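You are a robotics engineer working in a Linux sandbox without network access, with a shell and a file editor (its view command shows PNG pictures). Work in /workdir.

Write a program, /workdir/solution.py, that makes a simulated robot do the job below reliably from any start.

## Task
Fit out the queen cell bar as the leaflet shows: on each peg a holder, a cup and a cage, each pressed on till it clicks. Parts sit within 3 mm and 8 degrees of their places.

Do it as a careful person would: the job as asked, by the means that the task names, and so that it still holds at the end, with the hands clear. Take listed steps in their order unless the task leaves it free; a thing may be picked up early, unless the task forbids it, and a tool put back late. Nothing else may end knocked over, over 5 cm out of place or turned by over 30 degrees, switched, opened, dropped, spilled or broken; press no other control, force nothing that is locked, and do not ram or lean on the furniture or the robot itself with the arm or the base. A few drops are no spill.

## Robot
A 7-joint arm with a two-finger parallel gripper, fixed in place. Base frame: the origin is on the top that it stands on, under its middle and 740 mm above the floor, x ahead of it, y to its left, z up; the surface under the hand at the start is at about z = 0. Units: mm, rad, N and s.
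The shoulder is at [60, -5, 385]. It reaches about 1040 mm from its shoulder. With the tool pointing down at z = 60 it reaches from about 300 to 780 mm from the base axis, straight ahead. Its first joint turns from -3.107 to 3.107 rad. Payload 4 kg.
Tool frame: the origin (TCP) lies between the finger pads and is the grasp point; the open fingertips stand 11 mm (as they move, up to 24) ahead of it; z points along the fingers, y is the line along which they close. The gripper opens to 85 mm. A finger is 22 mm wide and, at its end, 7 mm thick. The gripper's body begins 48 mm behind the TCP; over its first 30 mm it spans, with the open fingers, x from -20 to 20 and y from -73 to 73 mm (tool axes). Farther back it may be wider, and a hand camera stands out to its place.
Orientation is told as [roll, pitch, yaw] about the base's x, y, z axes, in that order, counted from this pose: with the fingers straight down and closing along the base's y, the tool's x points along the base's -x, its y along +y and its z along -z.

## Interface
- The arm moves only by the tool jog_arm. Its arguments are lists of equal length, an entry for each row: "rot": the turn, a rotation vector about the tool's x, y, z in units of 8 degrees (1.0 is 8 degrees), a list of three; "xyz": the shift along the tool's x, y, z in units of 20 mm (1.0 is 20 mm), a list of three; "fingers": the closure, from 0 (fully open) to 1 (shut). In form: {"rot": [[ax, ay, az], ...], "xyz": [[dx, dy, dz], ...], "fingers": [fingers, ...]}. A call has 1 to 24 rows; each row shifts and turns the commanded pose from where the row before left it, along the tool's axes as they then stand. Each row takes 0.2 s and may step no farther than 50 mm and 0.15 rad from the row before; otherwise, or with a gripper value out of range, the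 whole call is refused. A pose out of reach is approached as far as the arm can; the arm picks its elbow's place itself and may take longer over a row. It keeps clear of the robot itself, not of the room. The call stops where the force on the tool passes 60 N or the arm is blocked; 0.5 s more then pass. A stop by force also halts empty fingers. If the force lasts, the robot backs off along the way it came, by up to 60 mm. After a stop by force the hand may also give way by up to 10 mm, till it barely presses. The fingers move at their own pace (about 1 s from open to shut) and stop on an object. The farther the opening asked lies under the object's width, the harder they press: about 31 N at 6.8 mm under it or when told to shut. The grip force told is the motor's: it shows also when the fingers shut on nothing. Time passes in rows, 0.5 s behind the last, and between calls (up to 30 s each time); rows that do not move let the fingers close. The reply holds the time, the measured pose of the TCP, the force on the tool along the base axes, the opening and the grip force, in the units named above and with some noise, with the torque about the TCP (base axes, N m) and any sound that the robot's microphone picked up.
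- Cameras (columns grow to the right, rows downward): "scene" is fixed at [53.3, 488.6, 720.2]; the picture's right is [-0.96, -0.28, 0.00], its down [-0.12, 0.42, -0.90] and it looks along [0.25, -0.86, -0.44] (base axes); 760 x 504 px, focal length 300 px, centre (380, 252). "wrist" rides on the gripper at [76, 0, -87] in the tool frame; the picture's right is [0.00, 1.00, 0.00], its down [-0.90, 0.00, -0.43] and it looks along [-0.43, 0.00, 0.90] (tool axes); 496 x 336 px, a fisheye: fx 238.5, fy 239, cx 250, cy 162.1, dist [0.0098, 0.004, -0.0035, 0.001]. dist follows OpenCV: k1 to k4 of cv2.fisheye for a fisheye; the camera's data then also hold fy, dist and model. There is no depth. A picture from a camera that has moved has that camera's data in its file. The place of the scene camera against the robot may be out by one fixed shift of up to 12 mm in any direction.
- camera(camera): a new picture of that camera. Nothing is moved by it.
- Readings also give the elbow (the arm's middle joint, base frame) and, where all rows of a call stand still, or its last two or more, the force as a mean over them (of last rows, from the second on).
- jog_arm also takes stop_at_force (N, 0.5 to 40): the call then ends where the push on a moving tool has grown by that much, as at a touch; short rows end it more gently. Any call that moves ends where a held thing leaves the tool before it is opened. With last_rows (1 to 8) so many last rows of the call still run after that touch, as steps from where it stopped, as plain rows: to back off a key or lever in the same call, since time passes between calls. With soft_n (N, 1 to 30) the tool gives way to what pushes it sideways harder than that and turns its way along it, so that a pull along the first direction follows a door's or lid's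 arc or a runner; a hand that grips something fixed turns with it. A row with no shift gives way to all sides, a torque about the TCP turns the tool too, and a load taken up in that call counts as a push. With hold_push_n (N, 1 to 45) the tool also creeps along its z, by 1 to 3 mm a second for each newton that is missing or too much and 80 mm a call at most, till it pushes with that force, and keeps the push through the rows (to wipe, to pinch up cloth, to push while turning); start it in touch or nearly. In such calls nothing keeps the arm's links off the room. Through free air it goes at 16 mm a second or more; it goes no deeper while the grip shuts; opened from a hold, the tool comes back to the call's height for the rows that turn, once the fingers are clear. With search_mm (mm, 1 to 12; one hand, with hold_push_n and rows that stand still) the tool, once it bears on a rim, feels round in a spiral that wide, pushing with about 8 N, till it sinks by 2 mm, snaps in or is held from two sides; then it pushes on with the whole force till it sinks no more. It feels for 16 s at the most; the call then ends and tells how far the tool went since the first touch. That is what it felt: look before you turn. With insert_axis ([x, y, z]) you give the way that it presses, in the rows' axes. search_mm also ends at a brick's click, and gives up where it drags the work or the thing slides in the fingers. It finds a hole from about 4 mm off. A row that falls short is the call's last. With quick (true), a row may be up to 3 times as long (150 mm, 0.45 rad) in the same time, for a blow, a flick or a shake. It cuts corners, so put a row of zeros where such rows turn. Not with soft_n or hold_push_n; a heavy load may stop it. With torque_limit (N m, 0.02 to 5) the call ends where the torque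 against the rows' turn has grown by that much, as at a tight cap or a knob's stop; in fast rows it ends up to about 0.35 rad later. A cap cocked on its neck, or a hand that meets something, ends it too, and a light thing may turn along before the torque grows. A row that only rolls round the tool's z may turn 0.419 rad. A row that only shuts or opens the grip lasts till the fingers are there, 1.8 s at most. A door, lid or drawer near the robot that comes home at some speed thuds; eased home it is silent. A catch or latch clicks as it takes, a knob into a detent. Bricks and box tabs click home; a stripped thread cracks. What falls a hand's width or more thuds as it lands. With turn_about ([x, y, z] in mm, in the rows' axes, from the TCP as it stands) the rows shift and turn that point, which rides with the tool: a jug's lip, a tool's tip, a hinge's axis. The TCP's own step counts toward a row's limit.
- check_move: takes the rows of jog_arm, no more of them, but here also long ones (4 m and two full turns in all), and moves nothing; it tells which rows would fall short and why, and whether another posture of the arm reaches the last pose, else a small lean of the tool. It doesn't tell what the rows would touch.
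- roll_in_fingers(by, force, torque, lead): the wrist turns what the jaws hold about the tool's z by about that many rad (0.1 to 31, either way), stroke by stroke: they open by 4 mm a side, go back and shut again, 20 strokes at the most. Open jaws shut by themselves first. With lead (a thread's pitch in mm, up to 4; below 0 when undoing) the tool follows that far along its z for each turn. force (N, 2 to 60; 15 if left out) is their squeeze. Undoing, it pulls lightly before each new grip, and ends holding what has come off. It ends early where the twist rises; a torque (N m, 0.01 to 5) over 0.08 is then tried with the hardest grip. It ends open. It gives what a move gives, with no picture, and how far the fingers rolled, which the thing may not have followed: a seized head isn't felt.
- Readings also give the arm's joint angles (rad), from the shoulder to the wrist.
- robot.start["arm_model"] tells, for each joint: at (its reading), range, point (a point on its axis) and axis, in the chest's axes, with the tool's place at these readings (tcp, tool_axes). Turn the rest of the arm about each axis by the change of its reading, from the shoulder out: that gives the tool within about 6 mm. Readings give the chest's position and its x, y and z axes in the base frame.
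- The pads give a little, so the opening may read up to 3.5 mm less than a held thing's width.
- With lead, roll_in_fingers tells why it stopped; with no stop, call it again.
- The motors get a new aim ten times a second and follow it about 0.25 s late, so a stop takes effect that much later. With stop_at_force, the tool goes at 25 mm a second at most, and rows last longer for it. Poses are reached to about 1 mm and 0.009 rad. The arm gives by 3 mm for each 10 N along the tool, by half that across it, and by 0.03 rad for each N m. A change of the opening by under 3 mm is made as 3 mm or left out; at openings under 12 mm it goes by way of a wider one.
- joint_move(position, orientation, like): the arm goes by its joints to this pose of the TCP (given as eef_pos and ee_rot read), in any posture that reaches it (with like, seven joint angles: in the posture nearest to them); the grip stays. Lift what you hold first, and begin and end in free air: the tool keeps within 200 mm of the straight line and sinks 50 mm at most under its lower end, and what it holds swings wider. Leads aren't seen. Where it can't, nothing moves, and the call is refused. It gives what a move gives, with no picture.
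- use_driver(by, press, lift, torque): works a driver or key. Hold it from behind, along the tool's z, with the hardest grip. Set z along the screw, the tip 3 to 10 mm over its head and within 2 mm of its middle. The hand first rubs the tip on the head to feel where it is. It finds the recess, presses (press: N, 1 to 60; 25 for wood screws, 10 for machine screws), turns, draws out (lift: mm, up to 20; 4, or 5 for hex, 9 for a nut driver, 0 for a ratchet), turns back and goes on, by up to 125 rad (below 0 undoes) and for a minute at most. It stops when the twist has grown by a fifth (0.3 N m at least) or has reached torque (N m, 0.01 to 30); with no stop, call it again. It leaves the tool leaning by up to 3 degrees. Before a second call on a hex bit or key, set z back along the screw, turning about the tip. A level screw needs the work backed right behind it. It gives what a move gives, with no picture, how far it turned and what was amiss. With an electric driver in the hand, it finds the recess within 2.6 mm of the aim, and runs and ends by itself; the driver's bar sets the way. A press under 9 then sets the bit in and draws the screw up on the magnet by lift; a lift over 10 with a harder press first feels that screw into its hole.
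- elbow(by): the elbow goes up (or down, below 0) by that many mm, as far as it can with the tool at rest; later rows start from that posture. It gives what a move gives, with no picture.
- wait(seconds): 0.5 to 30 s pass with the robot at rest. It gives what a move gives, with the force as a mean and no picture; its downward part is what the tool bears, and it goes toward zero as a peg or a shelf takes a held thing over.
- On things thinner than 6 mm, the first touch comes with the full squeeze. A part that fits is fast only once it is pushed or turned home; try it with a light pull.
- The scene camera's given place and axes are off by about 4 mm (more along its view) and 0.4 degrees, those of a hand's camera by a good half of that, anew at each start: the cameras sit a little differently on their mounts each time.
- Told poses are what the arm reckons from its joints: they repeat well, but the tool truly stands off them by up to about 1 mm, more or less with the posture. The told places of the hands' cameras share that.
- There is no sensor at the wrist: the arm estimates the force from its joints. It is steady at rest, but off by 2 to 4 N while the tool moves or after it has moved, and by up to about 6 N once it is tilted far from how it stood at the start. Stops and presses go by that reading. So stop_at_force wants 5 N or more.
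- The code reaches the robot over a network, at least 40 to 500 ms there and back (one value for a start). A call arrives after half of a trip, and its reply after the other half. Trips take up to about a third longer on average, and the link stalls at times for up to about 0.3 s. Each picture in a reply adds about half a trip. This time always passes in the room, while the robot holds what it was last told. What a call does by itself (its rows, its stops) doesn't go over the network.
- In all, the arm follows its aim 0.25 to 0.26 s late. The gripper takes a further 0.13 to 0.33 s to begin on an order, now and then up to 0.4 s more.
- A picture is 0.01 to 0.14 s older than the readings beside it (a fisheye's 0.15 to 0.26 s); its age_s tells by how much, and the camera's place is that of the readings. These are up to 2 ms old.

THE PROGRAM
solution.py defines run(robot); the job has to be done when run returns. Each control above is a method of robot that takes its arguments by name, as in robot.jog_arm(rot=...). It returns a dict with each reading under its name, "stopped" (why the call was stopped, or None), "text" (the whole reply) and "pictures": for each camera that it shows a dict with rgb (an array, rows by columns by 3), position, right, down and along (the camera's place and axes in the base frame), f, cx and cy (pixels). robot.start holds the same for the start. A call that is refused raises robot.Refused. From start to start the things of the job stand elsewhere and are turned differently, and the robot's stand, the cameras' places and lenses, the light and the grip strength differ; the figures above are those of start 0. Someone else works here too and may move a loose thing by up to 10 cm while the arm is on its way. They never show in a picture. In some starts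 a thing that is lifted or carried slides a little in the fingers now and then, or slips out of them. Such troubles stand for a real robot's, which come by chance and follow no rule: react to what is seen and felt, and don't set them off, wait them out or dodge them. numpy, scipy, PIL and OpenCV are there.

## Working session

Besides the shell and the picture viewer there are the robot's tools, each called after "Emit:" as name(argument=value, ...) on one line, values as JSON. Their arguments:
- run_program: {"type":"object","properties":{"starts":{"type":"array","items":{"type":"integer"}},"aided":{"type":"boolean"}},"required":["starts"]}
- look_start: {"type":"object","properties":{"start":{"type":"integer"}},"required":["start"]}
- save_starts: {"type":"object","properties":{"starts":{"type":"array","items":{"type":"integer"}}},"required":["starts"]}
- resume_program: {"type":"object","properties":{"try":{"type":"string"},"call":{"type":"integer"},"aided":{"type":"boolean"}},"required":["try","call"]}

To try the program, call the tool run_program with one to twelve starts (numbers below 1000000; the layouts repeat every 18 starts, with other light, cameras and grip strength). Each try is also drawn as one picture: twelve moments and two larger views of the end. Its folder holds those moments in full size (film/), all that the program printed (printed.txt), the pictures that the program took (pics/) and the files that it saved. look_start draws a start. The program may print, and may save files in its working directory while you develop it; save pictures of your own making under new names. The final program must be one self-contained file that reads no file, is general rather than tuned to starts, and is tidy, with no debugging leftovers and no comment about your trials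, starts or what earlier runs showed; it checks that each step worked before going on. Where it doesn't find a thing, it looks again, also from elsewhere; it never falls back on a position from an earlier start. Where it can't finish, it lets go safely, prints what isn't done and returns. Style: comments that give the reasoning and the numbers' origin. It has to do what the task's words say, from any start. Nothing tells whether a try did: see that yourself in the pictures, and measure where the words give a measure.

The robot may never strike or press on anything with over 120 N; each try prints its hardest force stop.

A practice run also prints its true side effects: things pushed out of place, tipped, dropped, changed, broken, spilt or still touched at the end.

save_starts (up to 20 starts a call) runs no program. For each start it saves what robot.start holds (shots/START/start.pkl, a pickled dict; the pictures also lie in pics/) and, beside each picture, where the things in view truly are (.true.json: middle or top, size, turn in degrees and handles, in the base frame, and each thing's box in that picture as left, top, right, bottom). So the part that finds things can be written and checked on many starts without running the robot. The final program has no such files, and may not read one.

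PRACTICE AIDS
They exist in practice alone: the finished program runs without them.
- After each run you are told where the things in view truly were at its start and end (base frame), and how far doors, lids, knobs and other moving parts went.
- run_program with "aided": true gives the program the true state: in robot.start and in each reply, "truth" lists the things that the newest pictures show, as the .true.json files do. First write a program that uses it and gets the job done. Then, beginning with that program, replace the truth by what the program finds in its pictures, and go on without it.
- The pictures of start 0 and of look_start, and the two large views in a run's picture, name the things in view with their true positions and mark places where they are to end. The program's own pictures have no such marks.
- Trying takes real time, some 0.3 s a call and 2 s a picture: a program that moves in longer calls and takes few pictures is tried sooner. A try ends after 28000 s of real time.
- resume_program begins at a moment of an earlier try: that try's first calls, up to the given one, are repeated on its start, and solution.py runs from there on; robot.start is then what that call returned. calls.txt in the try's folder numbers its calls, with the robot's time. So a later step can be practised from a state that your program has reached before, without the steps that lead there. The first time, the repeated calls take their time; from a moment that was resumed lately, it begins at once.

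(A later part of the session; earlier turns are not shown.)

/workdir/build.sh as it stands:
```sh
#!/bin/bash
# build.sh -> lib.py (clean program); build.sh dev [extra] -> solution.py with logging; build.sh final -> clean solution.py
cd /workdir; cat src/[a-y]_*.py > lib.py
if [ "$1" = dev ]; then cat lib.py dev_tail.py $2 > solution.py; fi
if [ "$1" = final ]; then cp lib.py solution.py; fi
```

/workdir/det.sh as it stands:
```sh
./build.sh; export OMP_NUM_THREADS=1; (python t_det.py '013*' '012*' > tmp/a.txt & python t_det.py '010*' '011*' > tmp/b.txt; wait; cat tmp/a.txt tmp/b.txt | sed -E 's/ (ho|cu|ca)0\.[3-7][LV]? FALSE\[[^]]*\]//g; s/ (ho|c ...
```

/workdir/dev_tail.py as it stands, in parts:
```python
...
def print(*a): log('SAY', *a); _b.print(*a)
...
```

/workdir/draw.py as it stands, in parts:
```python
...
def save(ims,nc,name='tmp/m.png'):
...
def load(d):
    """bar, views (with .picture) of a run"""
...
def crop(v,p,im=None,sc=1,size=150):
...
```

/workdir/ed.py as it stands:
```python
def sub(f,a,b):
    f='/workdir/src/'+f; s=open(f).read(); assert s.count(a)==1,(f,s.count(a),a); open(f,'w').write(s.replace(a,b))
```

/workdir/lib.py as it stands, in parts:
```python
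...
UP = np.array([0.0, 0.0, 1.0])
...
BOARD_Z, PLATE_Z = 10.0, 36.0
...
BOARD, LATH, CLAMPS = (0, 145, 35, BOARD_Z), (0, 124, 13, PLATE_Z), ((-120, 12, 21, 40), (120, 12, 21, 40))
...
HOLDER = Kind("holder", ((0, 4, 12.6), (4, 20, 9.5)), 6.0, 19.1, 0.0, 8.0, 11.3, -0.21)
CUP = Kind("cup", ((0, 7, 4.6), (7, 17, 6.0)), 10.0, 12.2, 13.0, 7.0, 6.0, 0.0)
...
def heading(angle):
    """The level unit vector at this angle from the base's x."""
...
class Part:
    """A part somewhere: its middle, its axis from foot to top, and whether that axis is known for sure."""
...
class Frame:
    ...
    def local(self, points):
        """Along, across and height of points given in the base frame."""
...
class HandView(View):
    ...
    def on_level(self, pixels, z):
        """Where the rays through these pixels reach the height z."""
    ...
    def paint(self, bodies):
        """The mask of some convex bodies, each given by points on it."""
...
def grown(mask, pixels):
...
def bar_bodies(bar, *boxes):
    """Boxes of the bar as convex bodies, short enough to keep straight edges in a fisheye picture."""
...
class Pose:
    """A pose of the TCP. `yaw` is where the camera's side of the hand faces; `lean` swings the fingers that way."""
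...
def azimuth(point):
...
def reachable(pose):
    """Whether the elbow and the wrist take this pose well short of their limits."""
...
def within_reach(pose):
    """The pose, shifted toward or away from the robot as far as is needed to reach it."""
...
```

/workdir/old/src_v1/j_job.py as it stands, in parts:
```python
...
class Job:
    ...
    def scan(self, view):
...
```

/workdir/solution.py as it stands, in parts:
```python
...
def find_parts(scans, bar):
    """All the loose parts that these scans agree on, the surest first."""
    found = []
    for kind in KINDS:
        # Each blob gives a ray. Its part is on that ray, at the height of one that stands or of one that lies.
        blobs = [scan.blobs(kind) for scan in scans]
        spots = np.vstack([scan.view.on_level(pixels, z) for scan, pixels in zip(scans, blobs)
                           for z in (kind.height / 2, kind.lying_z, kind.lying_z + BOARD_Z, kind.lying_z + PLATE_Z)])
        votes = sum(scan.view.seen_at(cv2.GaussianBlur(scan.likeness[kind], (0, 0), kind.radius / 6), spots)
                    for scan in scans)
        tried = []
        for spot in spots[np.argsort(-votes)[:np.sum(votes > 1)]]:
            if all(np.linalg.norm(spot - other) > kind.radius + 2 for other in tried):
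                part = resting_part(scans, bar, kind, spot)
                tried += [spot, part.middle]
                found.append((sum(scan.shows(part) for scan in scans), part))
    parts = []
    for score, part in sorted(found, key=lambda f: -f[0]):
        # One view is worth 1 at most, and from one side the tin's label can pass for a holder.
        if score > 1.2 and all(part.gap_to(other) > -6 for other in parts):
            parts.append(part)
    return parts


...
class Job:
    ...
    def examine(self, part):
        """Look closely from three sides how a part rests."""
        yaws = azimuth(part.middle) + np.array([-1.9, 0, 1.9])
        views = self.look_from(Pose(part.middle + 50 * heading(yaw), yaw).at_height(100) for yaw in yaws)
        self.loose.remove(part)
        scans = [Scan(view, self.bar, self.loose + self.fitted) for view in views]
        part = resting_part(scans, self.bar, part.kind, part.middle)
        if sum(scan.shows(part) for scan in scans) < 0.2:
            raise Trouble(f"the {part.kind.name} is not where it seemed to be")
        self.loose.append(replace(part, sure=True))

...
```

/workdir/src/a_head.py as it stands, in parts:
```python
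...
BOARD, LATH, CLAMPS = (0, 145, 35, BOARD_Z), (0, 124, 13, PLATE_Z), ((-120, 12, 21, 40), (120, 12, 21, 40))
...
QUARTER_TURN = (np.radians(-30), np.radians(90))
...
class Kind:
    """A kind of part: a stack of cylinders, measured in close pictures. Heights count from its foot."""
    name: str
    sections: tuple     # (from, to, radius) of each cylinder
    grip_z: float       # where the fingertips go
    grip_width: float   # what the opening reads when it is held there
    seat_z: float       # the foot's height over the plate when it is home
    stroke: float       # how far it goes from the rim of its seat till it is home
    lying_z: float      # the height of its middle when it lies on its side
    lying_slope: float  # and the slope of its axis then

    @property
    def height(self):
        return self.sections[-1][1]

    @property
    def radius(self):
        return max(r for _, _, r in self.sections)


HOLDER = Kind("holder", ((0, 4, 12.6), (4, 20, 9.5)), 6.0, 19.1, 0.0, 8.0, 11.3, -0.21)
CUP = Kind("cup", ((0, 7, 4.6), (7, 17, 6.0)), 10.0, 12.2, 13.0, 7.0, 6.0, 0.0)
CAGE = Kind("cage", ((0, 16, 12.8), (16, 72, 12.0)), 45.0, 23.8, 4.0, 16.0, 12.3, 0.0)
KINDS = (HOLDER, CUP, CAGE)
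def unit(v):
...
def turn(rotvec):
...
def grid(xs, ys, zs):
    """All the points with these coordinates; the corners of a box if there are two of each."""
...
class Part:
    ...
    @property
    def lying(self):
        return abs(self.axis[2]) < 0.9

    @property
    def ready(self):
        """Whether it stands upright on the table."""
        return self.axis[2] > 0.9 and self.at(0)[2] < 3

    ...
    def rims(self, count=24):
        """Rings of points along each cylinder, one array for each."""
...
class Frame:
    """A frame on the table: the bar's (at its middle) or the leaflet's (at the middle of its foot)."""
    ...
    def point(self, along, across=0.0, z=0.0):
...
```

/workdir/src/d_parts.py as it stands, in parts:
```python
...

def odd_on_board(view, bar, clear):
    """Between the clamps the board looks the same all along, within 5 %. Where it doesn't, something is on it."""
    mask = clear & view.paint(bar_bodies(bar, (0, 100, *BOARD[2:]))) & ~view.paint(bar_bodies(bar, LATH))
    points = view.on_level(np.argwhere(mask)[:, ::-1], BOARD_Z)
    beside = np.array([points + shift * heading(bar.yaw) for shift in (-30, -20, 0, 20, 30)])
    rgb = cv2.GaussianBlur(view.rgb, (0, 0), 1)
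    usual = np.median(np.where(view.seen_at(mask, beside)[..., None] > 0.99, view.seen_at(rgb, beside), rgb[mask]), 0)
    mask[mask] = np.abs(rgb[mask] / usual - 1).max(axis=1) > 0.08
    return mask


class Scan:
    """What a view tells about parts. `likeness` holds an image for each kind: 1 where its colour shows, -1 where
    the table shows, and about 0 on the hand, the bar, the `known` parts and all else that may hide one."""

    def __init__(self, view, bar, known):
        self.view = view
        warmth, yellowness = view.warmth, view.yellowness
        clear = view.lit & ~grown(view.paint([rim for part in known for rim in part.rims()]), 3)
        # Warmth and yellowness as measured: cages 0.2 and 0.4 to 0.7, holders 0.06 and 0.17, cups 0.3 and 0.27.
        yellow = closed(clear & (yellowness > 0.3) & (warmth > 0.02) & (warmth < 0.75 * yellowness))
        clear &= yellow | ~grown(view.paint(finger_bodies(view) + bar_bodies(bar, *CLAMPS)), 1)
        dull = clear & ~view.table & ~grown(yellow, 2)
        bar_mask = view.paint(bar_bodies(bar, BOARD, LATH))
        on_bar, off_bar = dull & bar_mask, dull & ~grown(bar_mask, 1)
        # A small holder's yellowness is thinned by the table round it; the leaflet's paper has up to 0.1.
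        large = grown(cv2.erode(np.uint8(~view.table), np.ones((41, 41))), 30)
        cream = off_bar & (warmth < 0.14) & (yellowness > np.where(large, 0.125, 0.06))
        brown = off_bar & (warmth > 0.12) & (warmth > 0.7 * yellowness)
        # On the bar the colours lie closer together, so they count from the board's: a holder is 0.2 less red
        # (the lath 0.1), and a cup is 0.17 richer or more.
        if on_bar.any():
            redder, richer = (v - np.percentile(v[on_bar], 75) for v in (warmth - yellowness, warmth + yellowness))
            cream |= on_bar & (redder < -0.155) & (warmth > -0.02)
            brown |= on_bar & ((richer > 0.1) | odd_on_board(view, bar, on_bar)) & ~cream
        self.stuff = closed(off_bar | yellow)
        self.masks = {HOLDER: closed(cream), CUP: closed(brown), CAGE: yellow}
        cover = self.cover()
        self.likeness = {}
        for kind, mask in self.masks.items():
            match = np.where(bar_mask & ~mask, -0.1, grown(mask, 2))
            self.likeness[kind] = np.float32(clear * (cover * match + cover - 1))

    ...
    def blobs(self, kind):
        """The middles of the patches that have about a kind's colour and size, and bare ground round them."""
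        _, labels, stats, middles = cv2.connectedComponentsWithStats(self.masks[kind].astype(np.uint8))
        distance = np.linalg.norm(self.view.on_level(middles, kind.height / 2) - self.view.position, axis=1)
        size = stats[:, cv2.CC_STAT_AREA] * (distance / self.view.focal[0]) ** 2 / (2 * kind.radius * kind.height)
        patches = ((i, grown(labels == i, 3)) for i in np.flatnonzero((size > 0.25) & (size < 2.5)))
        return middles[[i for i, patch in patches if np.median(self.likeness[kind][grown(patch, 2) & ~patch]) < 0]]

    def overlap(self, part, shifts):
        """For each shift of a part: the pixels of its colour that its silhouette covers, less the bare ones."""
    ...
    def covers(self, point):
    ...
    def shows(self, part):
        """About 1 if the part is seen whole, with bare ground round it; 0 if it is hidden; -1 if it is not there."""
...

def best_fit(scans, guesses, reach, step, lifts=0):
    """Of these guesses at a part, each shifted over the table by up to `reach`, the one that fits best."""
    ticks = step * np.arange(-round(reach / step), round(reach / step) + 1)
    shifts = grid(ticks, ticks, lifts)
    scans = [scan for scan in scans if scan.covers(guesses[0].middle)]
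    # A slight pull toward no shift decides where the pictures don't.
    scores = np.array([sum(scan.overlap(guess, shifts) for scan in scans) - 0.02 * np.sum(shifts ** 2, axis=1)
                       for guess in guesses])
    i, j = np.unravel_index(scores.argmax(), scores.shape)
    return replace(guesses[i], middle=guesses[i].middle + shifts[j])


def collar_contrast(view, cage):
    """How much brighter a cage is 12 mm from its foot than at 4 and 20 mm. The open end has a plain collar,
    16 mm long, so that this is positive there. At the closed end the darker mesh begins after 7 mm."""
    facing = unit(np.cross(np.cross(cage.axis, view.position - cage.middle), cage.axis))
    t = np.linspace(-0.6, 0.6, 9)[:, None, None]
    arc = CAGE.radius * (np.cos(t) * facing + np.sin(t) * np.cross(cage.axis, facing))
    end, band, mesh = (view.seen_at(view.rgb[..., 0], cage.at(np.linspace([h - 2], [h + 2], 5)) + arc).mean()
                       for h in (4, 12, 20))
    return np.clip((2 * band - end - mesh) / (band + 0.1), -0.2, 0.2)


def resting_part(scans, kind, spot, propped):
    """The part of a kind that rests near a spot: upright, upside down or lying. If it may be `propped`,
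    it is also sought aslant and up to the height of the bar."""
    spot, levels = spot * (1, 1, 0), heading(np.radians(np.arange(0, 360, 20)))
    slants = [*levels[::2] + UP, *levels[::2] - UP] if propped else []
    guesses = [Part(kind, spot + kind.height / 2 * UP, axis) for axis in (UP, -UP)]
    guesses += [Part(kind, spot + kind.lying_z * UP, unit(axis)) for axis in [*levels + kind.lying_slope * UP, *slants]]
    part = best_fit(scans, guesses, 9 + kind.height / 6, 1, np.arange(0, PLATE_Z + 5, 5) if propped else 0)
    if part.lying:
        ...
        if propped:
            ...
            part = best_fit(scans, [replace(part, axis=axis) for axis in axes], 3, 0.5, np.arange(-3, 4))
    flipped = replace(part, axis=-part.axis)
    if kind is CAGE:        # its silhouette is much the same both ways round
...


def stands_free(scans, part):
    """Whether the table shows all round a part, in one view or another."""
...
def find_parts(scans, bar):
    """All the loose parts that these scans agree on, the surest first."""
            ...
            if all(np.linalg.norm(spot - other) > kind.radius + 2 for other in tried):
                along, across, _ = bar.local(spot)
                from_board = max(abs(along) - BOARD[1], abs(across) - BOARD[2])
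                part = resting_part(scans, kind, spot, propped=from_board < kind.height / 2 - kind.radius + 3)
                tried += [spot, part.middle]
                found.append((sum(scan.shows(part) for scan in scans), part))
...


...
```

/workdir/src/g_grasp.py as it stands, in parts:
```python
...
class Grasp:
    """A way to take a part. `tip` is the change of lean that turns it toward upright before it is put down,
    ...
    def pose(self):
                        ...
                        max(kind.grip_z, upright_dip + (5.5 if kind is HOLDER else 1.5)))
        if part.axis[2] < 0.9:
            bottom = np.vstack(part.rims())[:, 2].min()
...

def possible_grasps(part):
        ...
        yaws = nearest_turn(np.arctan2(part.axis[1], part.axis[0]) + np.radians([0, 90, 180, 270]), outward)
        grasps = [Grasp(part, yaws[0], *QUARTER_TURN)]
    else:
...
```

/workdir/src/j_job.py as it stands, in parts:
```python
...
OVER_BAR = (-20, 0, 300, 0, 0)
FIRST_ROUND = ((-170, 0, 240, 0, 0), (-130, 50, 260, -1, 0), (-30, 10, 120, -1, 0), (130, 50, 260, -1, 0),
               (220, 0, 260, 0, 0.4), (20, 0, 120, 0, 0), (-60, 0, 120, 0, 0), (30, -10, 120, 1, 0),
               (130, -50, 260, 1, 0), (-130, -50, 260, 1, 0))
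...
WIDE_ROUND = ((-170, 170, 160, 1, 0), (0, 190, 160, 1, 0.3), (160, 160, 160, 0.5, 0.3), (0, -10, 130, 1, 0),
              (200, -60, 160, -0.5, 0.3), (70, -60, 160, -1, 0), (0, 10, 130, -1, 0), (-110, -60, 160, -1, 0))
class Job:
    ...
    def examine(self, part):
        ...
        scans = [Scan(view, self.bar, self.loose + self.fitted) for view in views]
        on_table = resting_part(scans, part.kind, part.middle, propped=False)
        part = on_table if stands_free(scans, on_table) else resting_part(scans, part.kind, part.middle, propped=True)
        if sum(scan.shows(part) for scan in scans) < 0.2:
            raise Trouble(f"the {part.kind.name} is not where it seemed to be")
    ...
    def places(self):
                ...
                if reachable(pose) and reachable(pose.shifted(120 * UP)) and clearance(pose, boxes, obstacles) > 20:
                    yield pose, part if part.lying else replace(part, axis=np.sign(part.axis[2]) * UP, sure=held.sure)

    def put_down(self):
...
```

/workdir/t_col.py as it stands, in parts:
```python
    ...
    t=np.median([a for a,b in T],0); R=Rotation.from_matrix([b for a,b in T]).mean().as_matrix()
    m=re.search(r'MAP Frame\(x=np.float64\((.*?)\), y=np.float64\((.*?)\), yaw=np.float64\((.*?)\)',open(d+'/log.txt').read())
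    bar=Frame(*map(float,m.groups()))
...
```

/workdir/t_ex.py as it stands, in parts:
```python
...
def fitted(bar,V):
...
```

View /workdir/tmp/m.png

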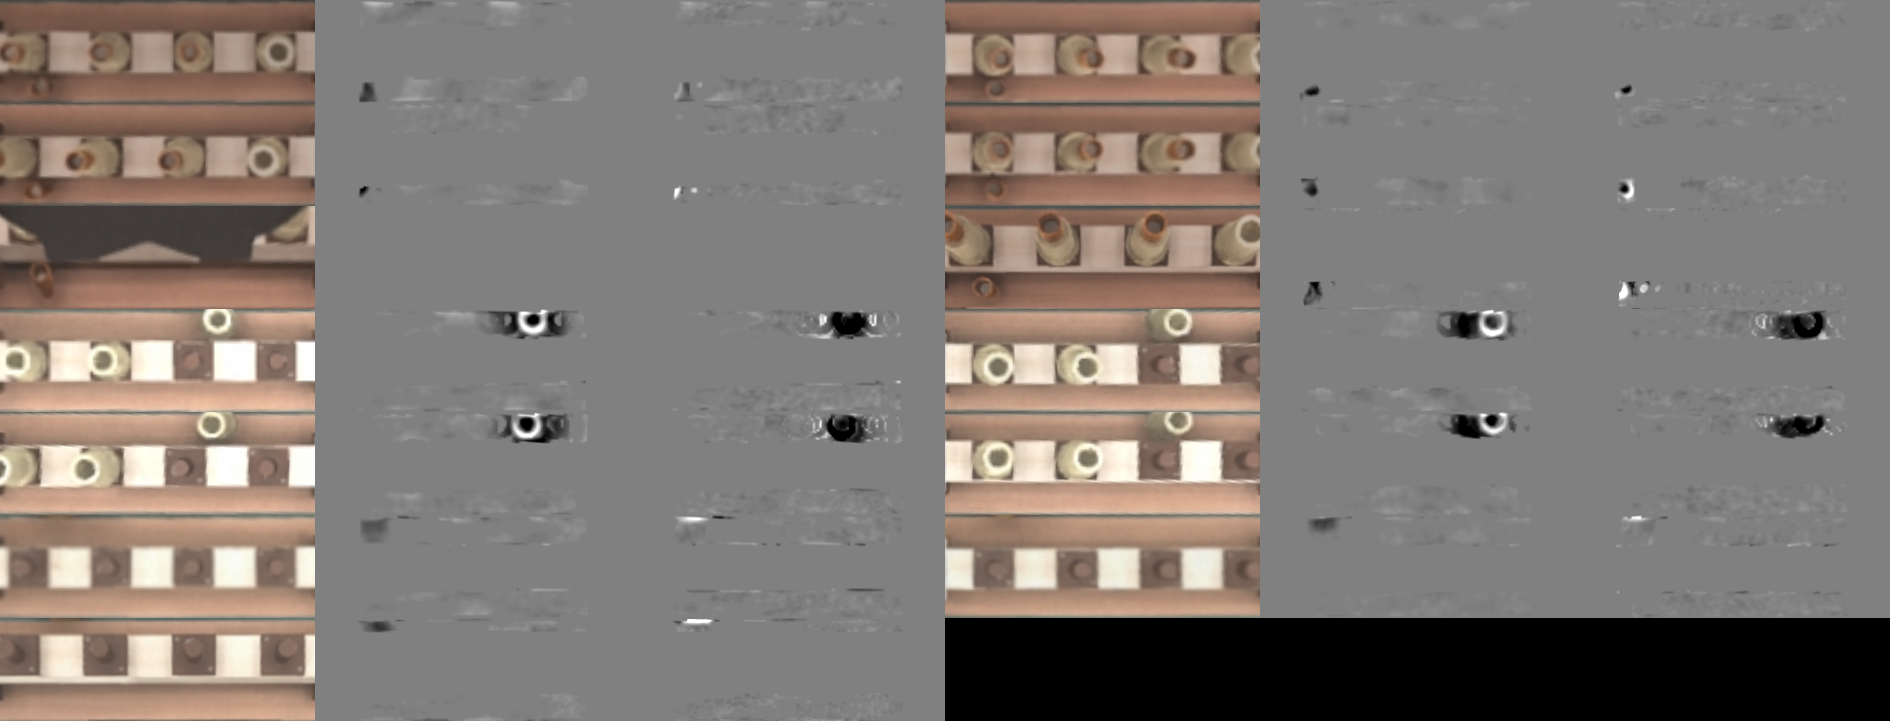

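```bash
cd /workdir && python - <<'E'
s=open('src/d_parts.py').read()
a=s.index('def odd_on_board'); b=s.index('class Scan')
s=s[:a]+'''def odd_on_board(view, bar, clear):
    """Between the clamps the board has one hue all along, in light and in shade. Where not, something is on it."""
    mask = clear & view.paint(bar_bodies(bar, (0, 100, *BOARD[2:]))) & ~view.paint(bar_bodies(bar, LATH))
    strips = np.round(bar.local(view.on_level(np.argwhere(mask)[:, ::-1], BOARD_Z))[1])
    hue = (view.warmth + view.yellowness)[mask]
    for strip in np.unique(strips):
        hue[strips == strip] -= np.median(hue[strips == strip])
    mask[mask] = np.abs(hue) > 0.06
    return mask


'''+s[b:]
s=s.replace('''odd_on_board(view, bar, on_bar)) & ~cream''','''odd_on_board(view, bar, on_bar)) & ~grown(cream, 2)''')
open('src/d_parts.py','w').write(s)
E
./build.sh; cat > t1.py <<'E'
from t_ex import *
for d,a,b in (('020_start1034',262,280),('020_start1034',262,295),('020_start1007',101,117),('020_start1061',82,98)):
    bar,V=load(d); W=[v for v in V if a<v.call<b]; S=[Scan(v,bar,fitted(bar,W)) for v in W]
    print(d,[(p.kind.name,p.middle,p.axis,round(sum(s.shows(p) for s in S),1)) for p in find_parts(S,bar) if not p.ready])
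ims=[]
for d,a,b,p in (('020_start1034',262,295,Part(CUP,np.array([423,39,18.5]),UP)),('013_start9',150,219,Part(CUP,np.array([467,137,15.]),heading(0.))),('013_start9',150,199,Part(HOLDER,np.array([487,-79,11.]),heading(0.)))):
    bar,V=load(d); W=[v for v in V if a<v.call<b]; S=[Scan(v,bar,fitted(bar,W)) for v in W]; S=[s for s in S if s.covers(p.middle)][-12:]
    print([(s.view.call,round(s.shows(p),1)) for s in S])
    S+=S[:12-len(S)]
    ims+=[crop(s.view,p,size=130) for s in S]+[crop(s.view,p,np.uint8(np.dstack([s.likeness[p.kind]*127+128]*3)),size=130) for s in S]
save(ims,12)
E
python t1.py | sed 's/np.float64//g'
```

```text
020_start1034 [('cup', array([421.58,  39.56,  18.5 ]), array([0., 0., 1.]), (2.2))]
020_start1034 [('cup', array([421.74,  38.76,  18.5 ]), array([0., 0., 1.]), (2.9))]
020_start1007 [('holder', array([590.74,  86.31,  20.  ]), array([0., 0., 1.]), (1.5))]
020_start1061 [('holder', array([542.94,  88.18,  15.  ]), array([0., 0., 1.]), (1.7))]
[(269, (0.1)), (271, (0.4)), (273, (0.0)), (275, (0.5)), (277, (0.4)), (279, (0.3)), (281, (0.0)), (285, (0.6)), (287, (0.0)), (289, (0.1)), (291, (0.2)), (293, (0.0))]
[(190, (0.0)), (193, (0.0)), (195, (0.0)), (200, (0.0)), (202, (0.0)), (204, (0.7)), (207, (0.0)), (209, (0.0)), (211, (0.7)), (214, (0.0)), (216, (0.6)), (218, (0.8))]
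[(170, (0.4)), (172, (0.3)), (174, (0.2)), (176, (0.6)), (179, (0.7)), (181, (0.5)), (183, (0.4)), (188, (0.0)), (190, (0.0)), (193, (0.7)), (195, (0.5)), (197, (0.5))]
```

View /workdir/tmp/m.png

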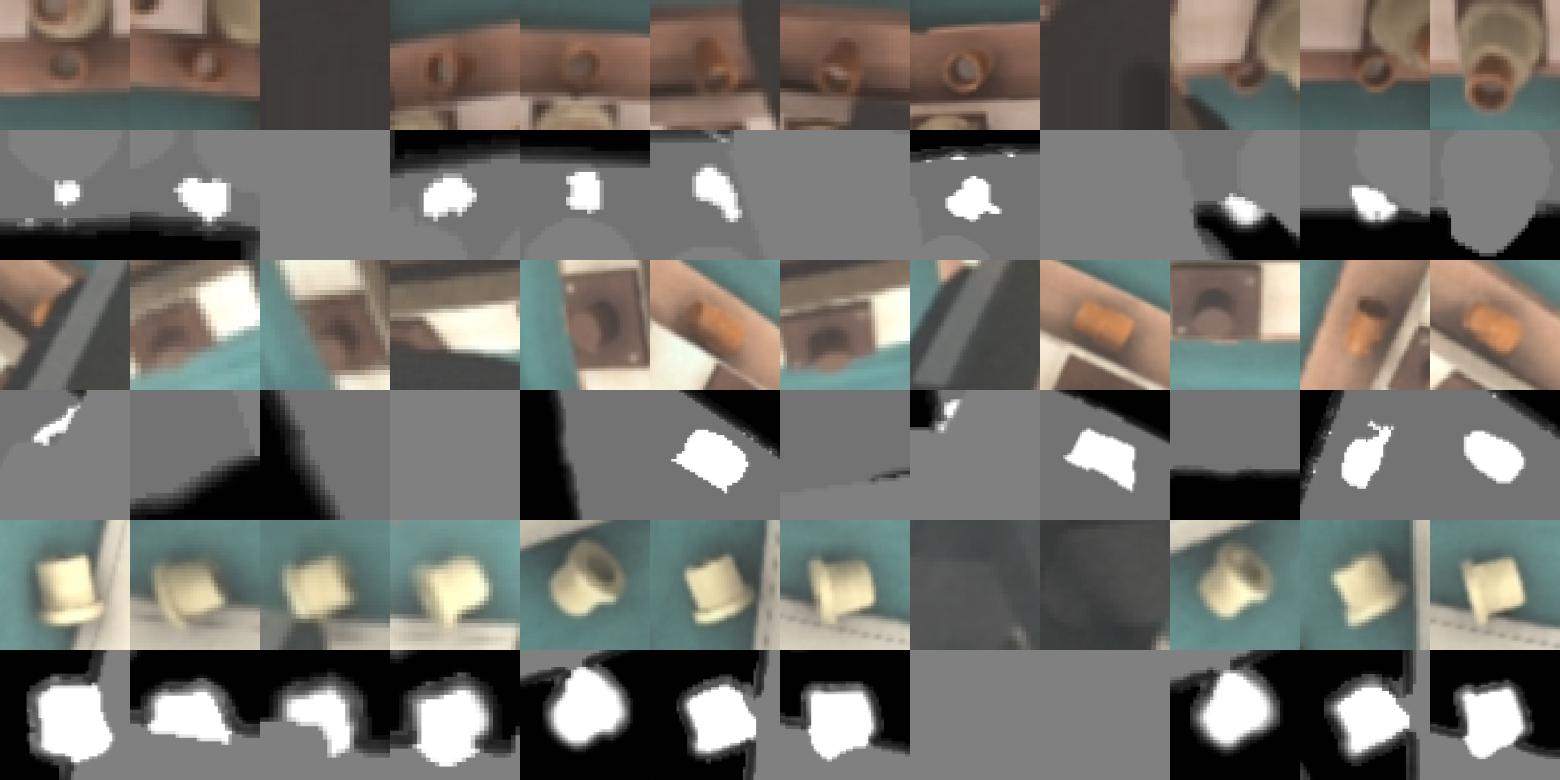

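```bash
cd /workdir && python - <<'E'
from ed import sub
s=open('src/d_parts.py').read()
a=s.index('def best_fit'); b=s.index('def collar_contrast')
s=s[:a]+'''def rise(bar, part, shifts):
    """How far a part has to go up or down, after each of these shifts, to rest on the table or on the bar."""
    along, across, z = bar.local(np.vstack(part.rims(12)) + shifts[:, None])
    ground = [height * ((np.abs(along - middle) < length - 1.5) & (np.abs(across) < width - 1.5))
              for middle, length, width, height in (BOARD, LATH, *CLAMPS)]
    return np.max(np.max(ground, axis=0) - z, axis=1, keepdims=True)


def best_fit(scans, guesses, reach, step, bar=None):
    """Of these guesses at a part, each shifted by up to `reach`, the one that fits best. They keep their height
    unless the bar is given."""
    ticks = step * np.arange(-round(reach / step), round(reach / step) + 1)
    level = grid(ticks, ticks, 0)
    scans = [scan for scan in scans if scan.covers(guesses[0].middle)]
    fits = []
    for guess in guesses:
        shifts = level + rise(bar, guess, level) * UP if bar else level
        # A slight pull toward no shift decides where the pictures don't.
        scores = sum(scan.overlap(guess, shifts) for scan in scans) - 0.02 * np.sum(level ** 2, axis=1)
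        fits.append((scores.max(), replace(guess, middle=guess.middle + shifts[scores.argmax()])))
    return max(fits, key=lambda fit: fit[0])[1]


'''+s[b:]
a=s.index('def resting_part'); b=s.index('    flipped = ')
s=s[:a]+'''def resting_part(scans, bar, kind, spot, propped=False):
    """The part of a kind that rests near a spot: upright, upside down, lying or, if it may be `propped`, aslant."""
    levels = heading(np.radians(np.arange(0, 360, 20)))
    axes = [UP, -UP, *levels + kind.lying_slope * UP] + propped * [*levels[::2] + UP, *levels[::2] - UP]
    part = best_fit(scans, [Part(kind, spot, unit(axis)) for axis in axes], 9 + kind.height / 6, 1, bar)
    if part.lying:
        axes = [turn(yaw * UP) @ part.axis for yaw in np.linspace(-0.32, 0.32, 17)]
        part = best_fit(scans, [replace(part, axis=axis) for axis in axes], 3, 0.5, bar)
        if propped:
            axes = [unit(part.axis + slope * UP) for slope in np.linspace(-0.5, 0.5, 15)]
            part = best_fit(scans, [replace(part, axis=axis) for axis in axes], 3, 0.5, bar)
'''+s[b:]
s=s.replace('''                along, across, _ = bar.local(spot)
                from_board = max(abs(along) - BOARD[1], abs(across) - BOARD[2])
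                part = resting_part(scans, kind, spot, propped=from_board < kind.height / 2 - kind.radius + 3)
''','''                part = resting_part(scans, bar, kind, spot)
''').replace('kind.lying_z','kind.radius')
open('src/d_parts.py','w').write(s)
sub('j_job.py','''        on_table = resting_part(scans, part.kind, part.middle, propped=False)
        part = on_table if stands_free(scans, on_table) else resting_part(scans, part.kind, part.middle, propped=True)
''','''        part = resting_part(scans, self.bar, part.kind, part.middle)
        if not stands_free(scans, part):
            part = resting_part(scans, self.bar, part.kind, part.middle, propped=True)
''')
sub('a_head.py','''    lying_z: float      # the height of its middle when it lies on its side
    lying_slope: float  # and the slope of its axis then
''','''    lying_slope: float  # the slope of its axis when it lies on its side
''')
sub('a_head.py','8.0, 11.3, ','8.0, '); sub('a_head.py','7.0, 6.0, 0.0','7.0, 0.0'); sub('a_head.py','16.0, 12.3, ','16.0, ')
E
./build.sh; sed -i "s/a=(S,K/a=(S,bar,K/" t_ex.py
export OMP_NUM_THREADS=1; python t_ex.py '013*' > tmp/a.txt & python t_ex.py '01[45]*' '020*'; wait; cat tmp/a.txt
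cat > t_miss.py <<'E'
from t_ex import *
for d,a,b in (('020_start1034',262,280),('020_start1001',104,136),('020_start1007',101,117),('020_start1007',234,250),('020_start1061',82,98),('020_start1015',349,365)):
    bar,V=load(d); W=[v for v in V if a<v.call<b]; S=[Scan(v,bar,fitted(bar,W)) for v in W]
    print(d,[(p.kind.name,p.middle,p.axis,float(round(sum(s.shows(p) for s in S),1))) for p in find_parts(S,bar) if not p.ready])
E
python t_miss.py; time bash det.sh
```

```text
014_start12 ho0
014_start15 
015_start0 
015_start15 
015_start3 
015_start4 ho0 ho0
015_start5 ho102 ho0 cu0 cu0 cu0 cu0 cu0 cu0
015_start6 ho0 ho180 ho102 ho0
020_start1001 ho42P ho42P ho42P ho42P ho42P ho42P
020_start1007 ho0P ho0 cu90
020_start1015 ho0 cu0 ca90 ca90 ca0
020_start1034 ho0 cu0
020_start1061 ho0P ho0 cu0 cu90
020_start1077 ho0 ho102
013_start0 ho102P cu90 ca91P ho102P cu90P ca90 ho180P cu180 ca91P ho102P cu90P(@253 [531.0, 112.0, 6.0] ->74 [ 0.5 -1.5  0.7] sh1.5 n3) ca91P
013_start12 ho102P cu0 ca90 ho0 cu0 ca91 ho102 cu79 ca91 ho102P cu90P ca90P(@254 [208.0, 203.0, 12.0] ->148 [17.  16.5 25.2] sh0.3 n1)
013_start16 ho102P cu90 ca90P cu90 ca90P ho102 cu90 ca99P ho102 cu80 ca90P
013_start9 cu90 ca0 ho102P ca90 ho102P cu90P ca90P ho102 cu90 ca90
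020_start1034 [('cup', array([421.58,  39.56,  18.5 ]), array([0., 0., 1.]), 2.2)]
020_start1001 [('holder', array([ 567.55, -159.22,   10.  ]), array([-0., -0., -1.]), 2.1)]
020_start1007 [('holder', array([590.45,  85.95,  20.  ]), array([0., 0., 1.]), 1.5)]
020_start1007 [('cup', array([574.91, -32.37,   5.9 ]), array([-0.77,  0.64,  0.  ]), 1.6)]
020_start1061 [('holder', array([542.28,  88.4 ,  20.  ]), array([0., 0., 1.]), 1.6)]
020_start1015 [('cage', array([ 521.69, -127.74,   12.62]), array([0.68, 0.73, 0.  ]), 3.0)]
012_start12 12 12 0+17s ca6.0/0 ho4.2/1 ho3.2/1 []
012_start13 12 12 0+17s cu6.0/1 cu5.7/1 ca2.9/1 cu2.2/2 []
012_start14 12 12 0+18s ho6.1/0 cu4.4/1 ca2.8/1 []
012_start15 12 12 0+17s ca7.8/2 ca5.6/0 cu2.7/2 []
012_start16 12 12 0+14s cu6.7/1 cu5.5L/6!U cu2.2/1 []
012_start17 12 12 0+18s ho5.9/1 cu5.1/1 cu3.6/2 []
013_start0 12 12 0+34s cu6.3L/1 cu5.2L/1 ho2.0L/1 []
013_start12 12 12 0+25s ho6.3L/1 ca5.5L/1 cu2.2L/5 []
013_start16 12 12 0+33s ca6.6L/6 cu4.2L/1 cu2.9L/1 cu2.7L/0 []
013_start9 10 12 0+33s cu7.1L/1 ho5.8/1 ho2.8L FALSE[484. -87.  11.] [('cup holder', [487.0, -79.0, 11.0]), ('cell cup', [-728.0, 125.0, -734.0])]
010_start0 12 12 0+22s cu7.0/1 cu4.6/2 ho2.6/1 []
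010_start2 12 12 0+19s cu6.0/1 ho4.8/1 ho3.6/1 []
010_start3 12 12 0+16s ca6.5/1 ho5.8/1 cu4.0/1 []
010_start4 12 12 0+15s cu6.9/2 ho5.2/2 cu4.7/3 []
010_start5 12 12 0+16s ho5.6/1 ca4.5/1 cu2.8/1 ho2.2/0 []
010_start6 12 12 0+20s ca7.2/1 ho5.8/1 ho2.3/0 []
011_start10 12 12 0+17s cu6.2L/5!U ho5.5/1 ca3.7/1 []
011_start11 12 12 0+18s ho7.2/2 ho5.9/1 cu3.5/1 []
011_start2 12 12 0+18s ho5.6/1 ho4.7/1 ho3.5/1 []
011_start7 12 12 0+17s ca6.6/2 cu5.3/1 ca3.3/0 []
011_start8 12 12 0+17s ho7.1/1 ca5.9/0 cu2.2/1 []
011_start9 12 12 0+20s ca7.1/0 ho5.0/1 cu3.0/2 []
real	3m52.684s
user	7m21.394s
sys	0m5.143s
```

```bash
cd /workdir && python - <<'E'
from ed import sub
sub('a_head.py','''    def lying(self):
        return abs(self.axis[2]) < 0.9
''','''    def lying(self):
        """Whether it lies or leans."""
        return abs(self.axis[2]) < 0.99
''')
sub('a_head.py','self.axis[2] > 0.9 and','self.axis[2] > 0.99 and')
sub('g_grasp.py','if part.axis[2] < 0.9:','if part.lying or part.axis[2] < 0:')
sub('g_grasp.py','grasps = [Grasp(part, yaws[0], *QUARTER_TURN)]','grasps = [Grasp(part, yaws[0], *QUARTER_TURN)] if part.axis[2] < 0.3 else []')
sub('j_job.py','''                    yield pose, part if part.lying else replace(part, axis=np.sign(part.axis[2]) * UP, sure=held.sure)
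''','''                    stands = abs(part.axis[2]) > 0.9        # from a slight tilt it rights itself
                    yield pose, replace(part, axis=np.sign(part.axis[2]) * UP, sure=held.sure) if stands else part
''')
E
./build.sh dev x16.py; cat > t1.py <<'E'
from draw import *
for bar in (Frame(500,115,0),Frame(450,-35,0),Frame(500,15,0),Frame(308,400,.785),Frame(378,258,.785),Frame(378,329,.785)):
    print([int((within_reach(p).position-p.position)@heading(azimuth(p.position))) if reachable(within_reach(p)) else 'X' for p in [Pose(bar.point(a,c,z),bar.yaw+q*np.pi/2,l) for a,c,z,q,l in (OVER_BAR,*FIRST_ROUND,*WIDE_ROUND)]])
E
python t1.py
```

```text
[0, 0, 0, 0, 0, 0, 0, 0, 0, 0, 0, 0, 0, 0, 0, 0, 0, 0, 0]
[0, 0, 0, 0, 0, 0, 0, 0, 0, 0, 0, 0, 9, 0, 0, 0, 0, 0, 0]
[0, 0, 0, 0, 0, 0, 0, 0, 0, 0, 0, 0, 0, 0, 0, 0, 0, 0, 0]
[0, 0, 0, 0, 0, 0, 0, 0, 0, 0, 0, 0, 0, 0, 0, 0, 0, 0, 0]
[0, 0, 0, 0, 0, 0, 0, 0, 0, 0, 0, 0, 0, 0, 0, 0, 0, 0, 0]
[0, 0, 0, 0, 0, 0, 0, 0, 0, 0, 0, 0, 0, 0, 0, 0, 0, 0, 0]
```

Emit:
run_program(starts=[1007,1077,1001,1034,1061,1057], aided=true)

```text
start 1007: the program ran to its end; ended at 871 s after 450 calls; force stops 0; side effects: none; picture: runs/022_start1007/film.png
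truly, at the start (base frame, mm): cup holder middle [543.0, 271.0, 10.0], turned -170.0 degrees; cell cup middle [433.0, 175.0, 9.0], turned 137.0 degrees; roller cage middle [523.0, 193.0, 36.0], turned 114.0 degrees; cup holder middle [606.0, -25.0, 10.0], turned 28.0 degrees; cell cup middle [268.0, 92.0, 9.0], turned -40.0 degrees; roller cage middle [339.0, 202.0, 36.0], turned -28.0 degrees; cup holder middle [678.0, 31.0, 10.0], turned -80.0 degrees; cell cup middle [389.0, -56.0, 9.0], turned 8.0 degrees; roller cage middle [387.0, 187.0, 36.0], turned -97.0 degrees; cup holder middle [690.0, 93.0, 10.0], turned -64.0 degrees; cell cup middle [460.0, 235.0, 9.0], turned -2.0 degrees; roller cage middle [375.0, 60.0, 36.0], turned 120.0 degrees; cell bar leaflet middle [535.0, -213.0, 133.0], turned -174.0 degrees
truly, at the end (base frame, mm): roller cage middle [581.0, 115.0, 76.0], turned -115.0 degrees; roller cage middle [473.0, 115.0, 76.0], turned -44.0 degrees; roller cage middle [527.0, 115.0, 76.0], turned -156.0 degrees; roller cage middle [419.0, 115.0, 76.0], turned 110.0 degrees; cell bar leaflet middle [535.0, -213.0, 133.0], turned -174.0 degrees
a part has slipped from the fingers; looking again
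a part has slipped from the fingers; looking again
a part has slipped from the fingers; looking again
4 of 4 holders are on
4 of 4 cups are on
4 of 4 cages are on

start 1077: the program ran to its end; ended at 1244 s after 632 calls; force stops 0; side effects: none; picture: runs/022_start1077/film.png
truly, at the start (base frame, mm): cup holder middle [557.0, 481.0, 10.0], turned -71.0 degrees; cell cup middle [252.0, 257.0, 9.0], turned 136.0 degrees; roller cage middle [363.0, 176.0, 36.0], turned -165.0 degrees; cup holder middle [629.0, 424.0, 10.0], turned 117.0 degrees; cell cup middle [275.0, 281.0, 9.0], turned 41.0 degrees; roller cage middle [170.0, 86.0, 36.0], turned 165.0 degrees; cup holder middle [540.0, 335.0, 10.0], turned -127.0 degrees; cell cup middle [464.0, 399.0, 9.0], turned 35.0 degrees; roller cage middle [295.0, 79.0, 36.0], turned -84.0 degrees; cup holder middle [442.0, 216.0, 10.0], turned -130.0 degrees; cell cup middle [587.0, 284.0, 9.0], turned 129.0 degrees; roller cage middle [444.0, 141.0, 36.0], turned -59.0 degrees
truly, at the end (base frame, mm): roller cage middle [402.0, 203.0, 12.0], turned 123.0 degrees; roller cage middle [359.0, 239.0, 76.0], turned -166.0 degrees; cell cup middle [436.0, 316.0, 58.0], turned -4.0 degrees; roller cage middle [321.0, 201.0, 76.0], turned -60.0 degrees; cup holder middle [435.0, 316.0, 46.0], turned -155.0 degrees; roller cage middle [397.0, 277.0, 76.0], turned 23.0 degrees; cell bar leaflet middle [640.0, 99.0, 133.0], turned -143.0 degrees
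a part has slipped from the fingers; looking again
a part has slipped from the fingers; looking again
a part has slipped from the fingers; looking again
the fingers met something on the way to the cage; looking again
the fingers met something on the way to the cage; looking again
the fingers met something on the way to the cage; looking again
the fingers met something on the way to the cage; looking again
the fingers met something on the way to the cage; looking again
the fingers met something on the way to the cage; looking again
Not done: the fingers met something on the way to the cage
4 of 4 holders are on
4 of 4 cups are on
3 of 4 cages are on

start 1001: the program ran to its end; ended at 1168 s after 507 calls; force stops 0; side effects: none; picture: runs/022_start1001/film.png
truly, at the start (base frame, mm): cup holder middle [584.0, -38.0, 10.0], turned 100.0 degrees; cell cup middle [571.0, -96.0, 9.0], turned -145.0 degrees; roller cage middle [410.0, -44.0, 36.0], turned -92.0 degrees; cup holder middle [516.0, -121.0, 10.0], turned 103.0 degrees; cell cup middle [334.0, 75.0, 9.0], turned 157.0 degrees; roller cage middle [503.0, 88.0, 36.0], turned 50.0 degrees; cup holder middle [452.0, -125.0, 10.0], turned 160.0 degrees; cell cup middle [268.0, -2.0, 9.0], turned -145.0 degrees; roller cage middle [377.0, 79.0, 36.0], turned -4.0 degrees; cup holder middle [444.0, 107.0, 10.0], turned -91.0 degrees; cell cup middle [665.0, -101.0, 9.0], turned -9.0 degrees; roller cage middle [358.0, -39.0, 36.0], turned -34.0 degrees; cell bar leaflet middle [424.0, -262.0, 133.0], turned -180.0 degrees
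truly, at the end (base frame, mm): roller cage middle [531.0, 15.0, 76.0], turned -1.0 degrees; roller cage middle [423.0, 15.0, 76.0], turned 36.0 degrees; roller cage middle [369.0, 15.0, 76.0], turned 2.0 degrees; roller cage middle [477.0, 15.0, 76.0], turned -74.0 degrees; cell bar leaflet middle [424.0, -262.0, 133.0], turned -180.0 degrees
a part has slipped from the fingers; looking again
a part has slipped from the fingers; looking again
the cup has slid in the fingers; looking again
a part has slipped from the fingers; looking again
the cage has slid in the fingers; looking again
4 of 4 holders are on
4 of 4 cups are on
4 of 4 cages are on

start 1034: the program ran to its end; ended at 943 s after 449 calls; force stops 0; side effects: none; picture: runs/022_start1034/film.png
truly, at the start (base frame, mm): cup holder middle [549.0, -100.0, 10.0], turned -21.0 degrees; cell cup middle [753.0, -72.0, 9.0], turned -164.0 degrees; roller cage middle [303.0, -3.0, 36.0], turned 166.0 degrees; cup holder middle [492.0, -49.0, 10.0], turned 112.0 degrees; cell cup middle [501.0, -164.0, 9.0], turned -96.0 degrees; roller cage middle [441.0, 128.0, 36.0], turned 106.0 degrees; cup holder middle [581.0, 120.0, 10.0], turned 39.0 degrees; cell cup middle [291.0, -44.0, 9.0], turned 176.0 degrees; roller cage middle [483.0, -118.0, 36.0], turned -178.0 degrees; cup holder middle [574.0, -171.0, 10.0], turned -18.0 degrees; cell cup middle [207.0, -140.0, 9.0], turned -131.0 degrees; roller cage middle [370.0, 63.0, 36.0], turned -67.0 degrees; cell bar leaflet middle [553.0, -306.0, 133.0], turned -178.0 degrees
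truly, at the end (base frame, mm): roller cage middle [581.0, 15.0, 76.0], turned -172.0 degrees; roller cage middle [473.0, 15.0, 76.0], turned 87.0 degrees; roller cage middle [527.0, 15.0, 76.0], turned -155.0 degrees; roller cage middle [419.0, 15.0, 76.0], turned -77.0 degrees; cell bar leaflet middle [553.0, -306.0, 133.0], turned -178.0 degrees
a part has slipped from the fingers; looking again
a part has slipped from the fingers; looking again
a part has slipped from the fingers; looking again
4 of 4 holders are on
4 of 4 cups are on
4 of 4 cages are on

start 1061: the program ran to its end; ended at 1141 s after 534 calls; force stops 0; side effects: none; picture: runs/022_start1061/film.png
truly, at the start (base frame, mm): cup holder middle [543.0, 271.0, 10.0], turned -170.0 degrees; cell cup middle [433.0, 175.0, 9.0], turned 137.0 degrees; roller cage middle [523.0, 193.0, 36.0], turned 114.0 degrees; cup holder middle [606.0, -25.0, 10.0], turned 28.0 degrees; cell cup middle [268.0, 92.0, 9.0], turned -40.0 degrees; roller cage middle [339.0, 202.0, 36.0], turned -28.0 degrees; cup holder middle [678.0, 31.0, 10.0], turned -80.0 degrees; cell cup middle [389.0, -56.0, 9.0], turned 8.0 degrees; roller cage middle [387.0, 187.0, 36.0], turned -97.0 degrees; cup holder middle [690.0, 93.0, 10.0], turned -64.0 degrees; cell cup middle [460.0, 235.0, 9.0], turned -2.0 degrees; roller cage middle [375.0, 60.0, 36.0], turned 120.0 degrees
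truly, at the end (base frame, mm): cup holder middle [581.0, 115.0, 47.0], turned -164.0 degrees; cell cup middle [529.0, 134.0, 18.0], turned 73.0 degrees; roller cage middle [522.0, 198.0, 36.0], turned 118.0 degrees; cup holder middle [527.0, 115.0, 46.0], turned 35.0 degrees; cell cup middle [527.0, 115.0, 58.0], turned -70.0 degrees; roller cage middle [339.0, 202.0, 36.0], turned -28.0 degrees; cup holder middle [419.0, 115.0, 46.0], turned -76.0 degrees; cell cup middle [419.0, 115.0, 58.0], turned 16.0 degrees; roller cage middle [387.0, 187.0, 36.0], turned -97.0 degrees; cup holder middle [473.0, 115.0, 46.0], turned -72.0 degrees; cell cup middle [473.0, 115.0, 58.0], turned -19.0 degrees; roller cage middle [375.0, 60.0, 36.0], turned 120.0 degrees; cell bar leaflet middle [535.0, -213.0, 133.0], turned -174.0 degrees
a part has slipped from the fingers; looking again
a part has slipped from the fingers; looking again
the fingers did not get the cup as they should; looking again
the fingers did not get the cup as they should; looking again
the fingers did not get the cup as they should; looking again
the fingers did not get the cup as they should; looking again
no cup is in sight and within reach; looking again
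Not done: the fingers did not get the cup as they should
4 of 4 holders are on
3 of 4 cups are on
0 of 4 cages are on

start 1057: the program ran to its end; ended at 1556 s after 710 calls; force stops 0; side effects: none; picture: runs/022_start1057/film.png
truly, at the start (base frame, mm): cup holder middle [510.0, 2.0, 10.0], turned -173.0 degrees; roller cage middle [175.0, -38.0, 36.0], turned 0.0 degrees; cup holder middle [555.0, 227.0, 10.0], turned -89.0 degrees; cell cup middle [506.0, 175.0, 9.0], turned -22.0 degrees; roller cage middle [462.0, 16.0, 36.0], turned -94.0 degrees; cup holder middle [566.0, -4.0, 10.0], turned 80.0 degrees; cell cup middle [214.0, 252.0, 9.0], turned 136.0 degrees; roller cage middle [524.0, 56.0, 36.0], turned 123.0 degrees; cup holder middle [716.0, 52.0, 10.0], turned -3.0 degrees; cell cup middle [215.0, 104.0, 9.0], turned -128.0 degrees; roller cage middle [224.0, 49.0, 36.0], turned -32.0 degrees
truly, at the end (base frame, mm): roller cage middle [423.0, 115.0, 76.0], turned 20.0 degrees; roller cage middle [477.0, 115.0, 76.0], turned -97.0 degrees; roller cage middle [531.0, 115.0, 76.0], turned -111.0 degrees; roller cage middle [369.0, 115.0, 76.0], turned -50.0 degrees; cell bar leaflet middle [450.0, -196.0, 133.0], turned -174.0 degrees
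a part has slipped from the fingers; looking again
a part has slipped from the fingers; looking again
a part has slipped from the fingers; looking again
a part has slipped from the fingers; looking again
the cage is not between the fingers; looking again
4 of 4 holders are on
4 of 4 cups are on
4 of 4 cages are on
```

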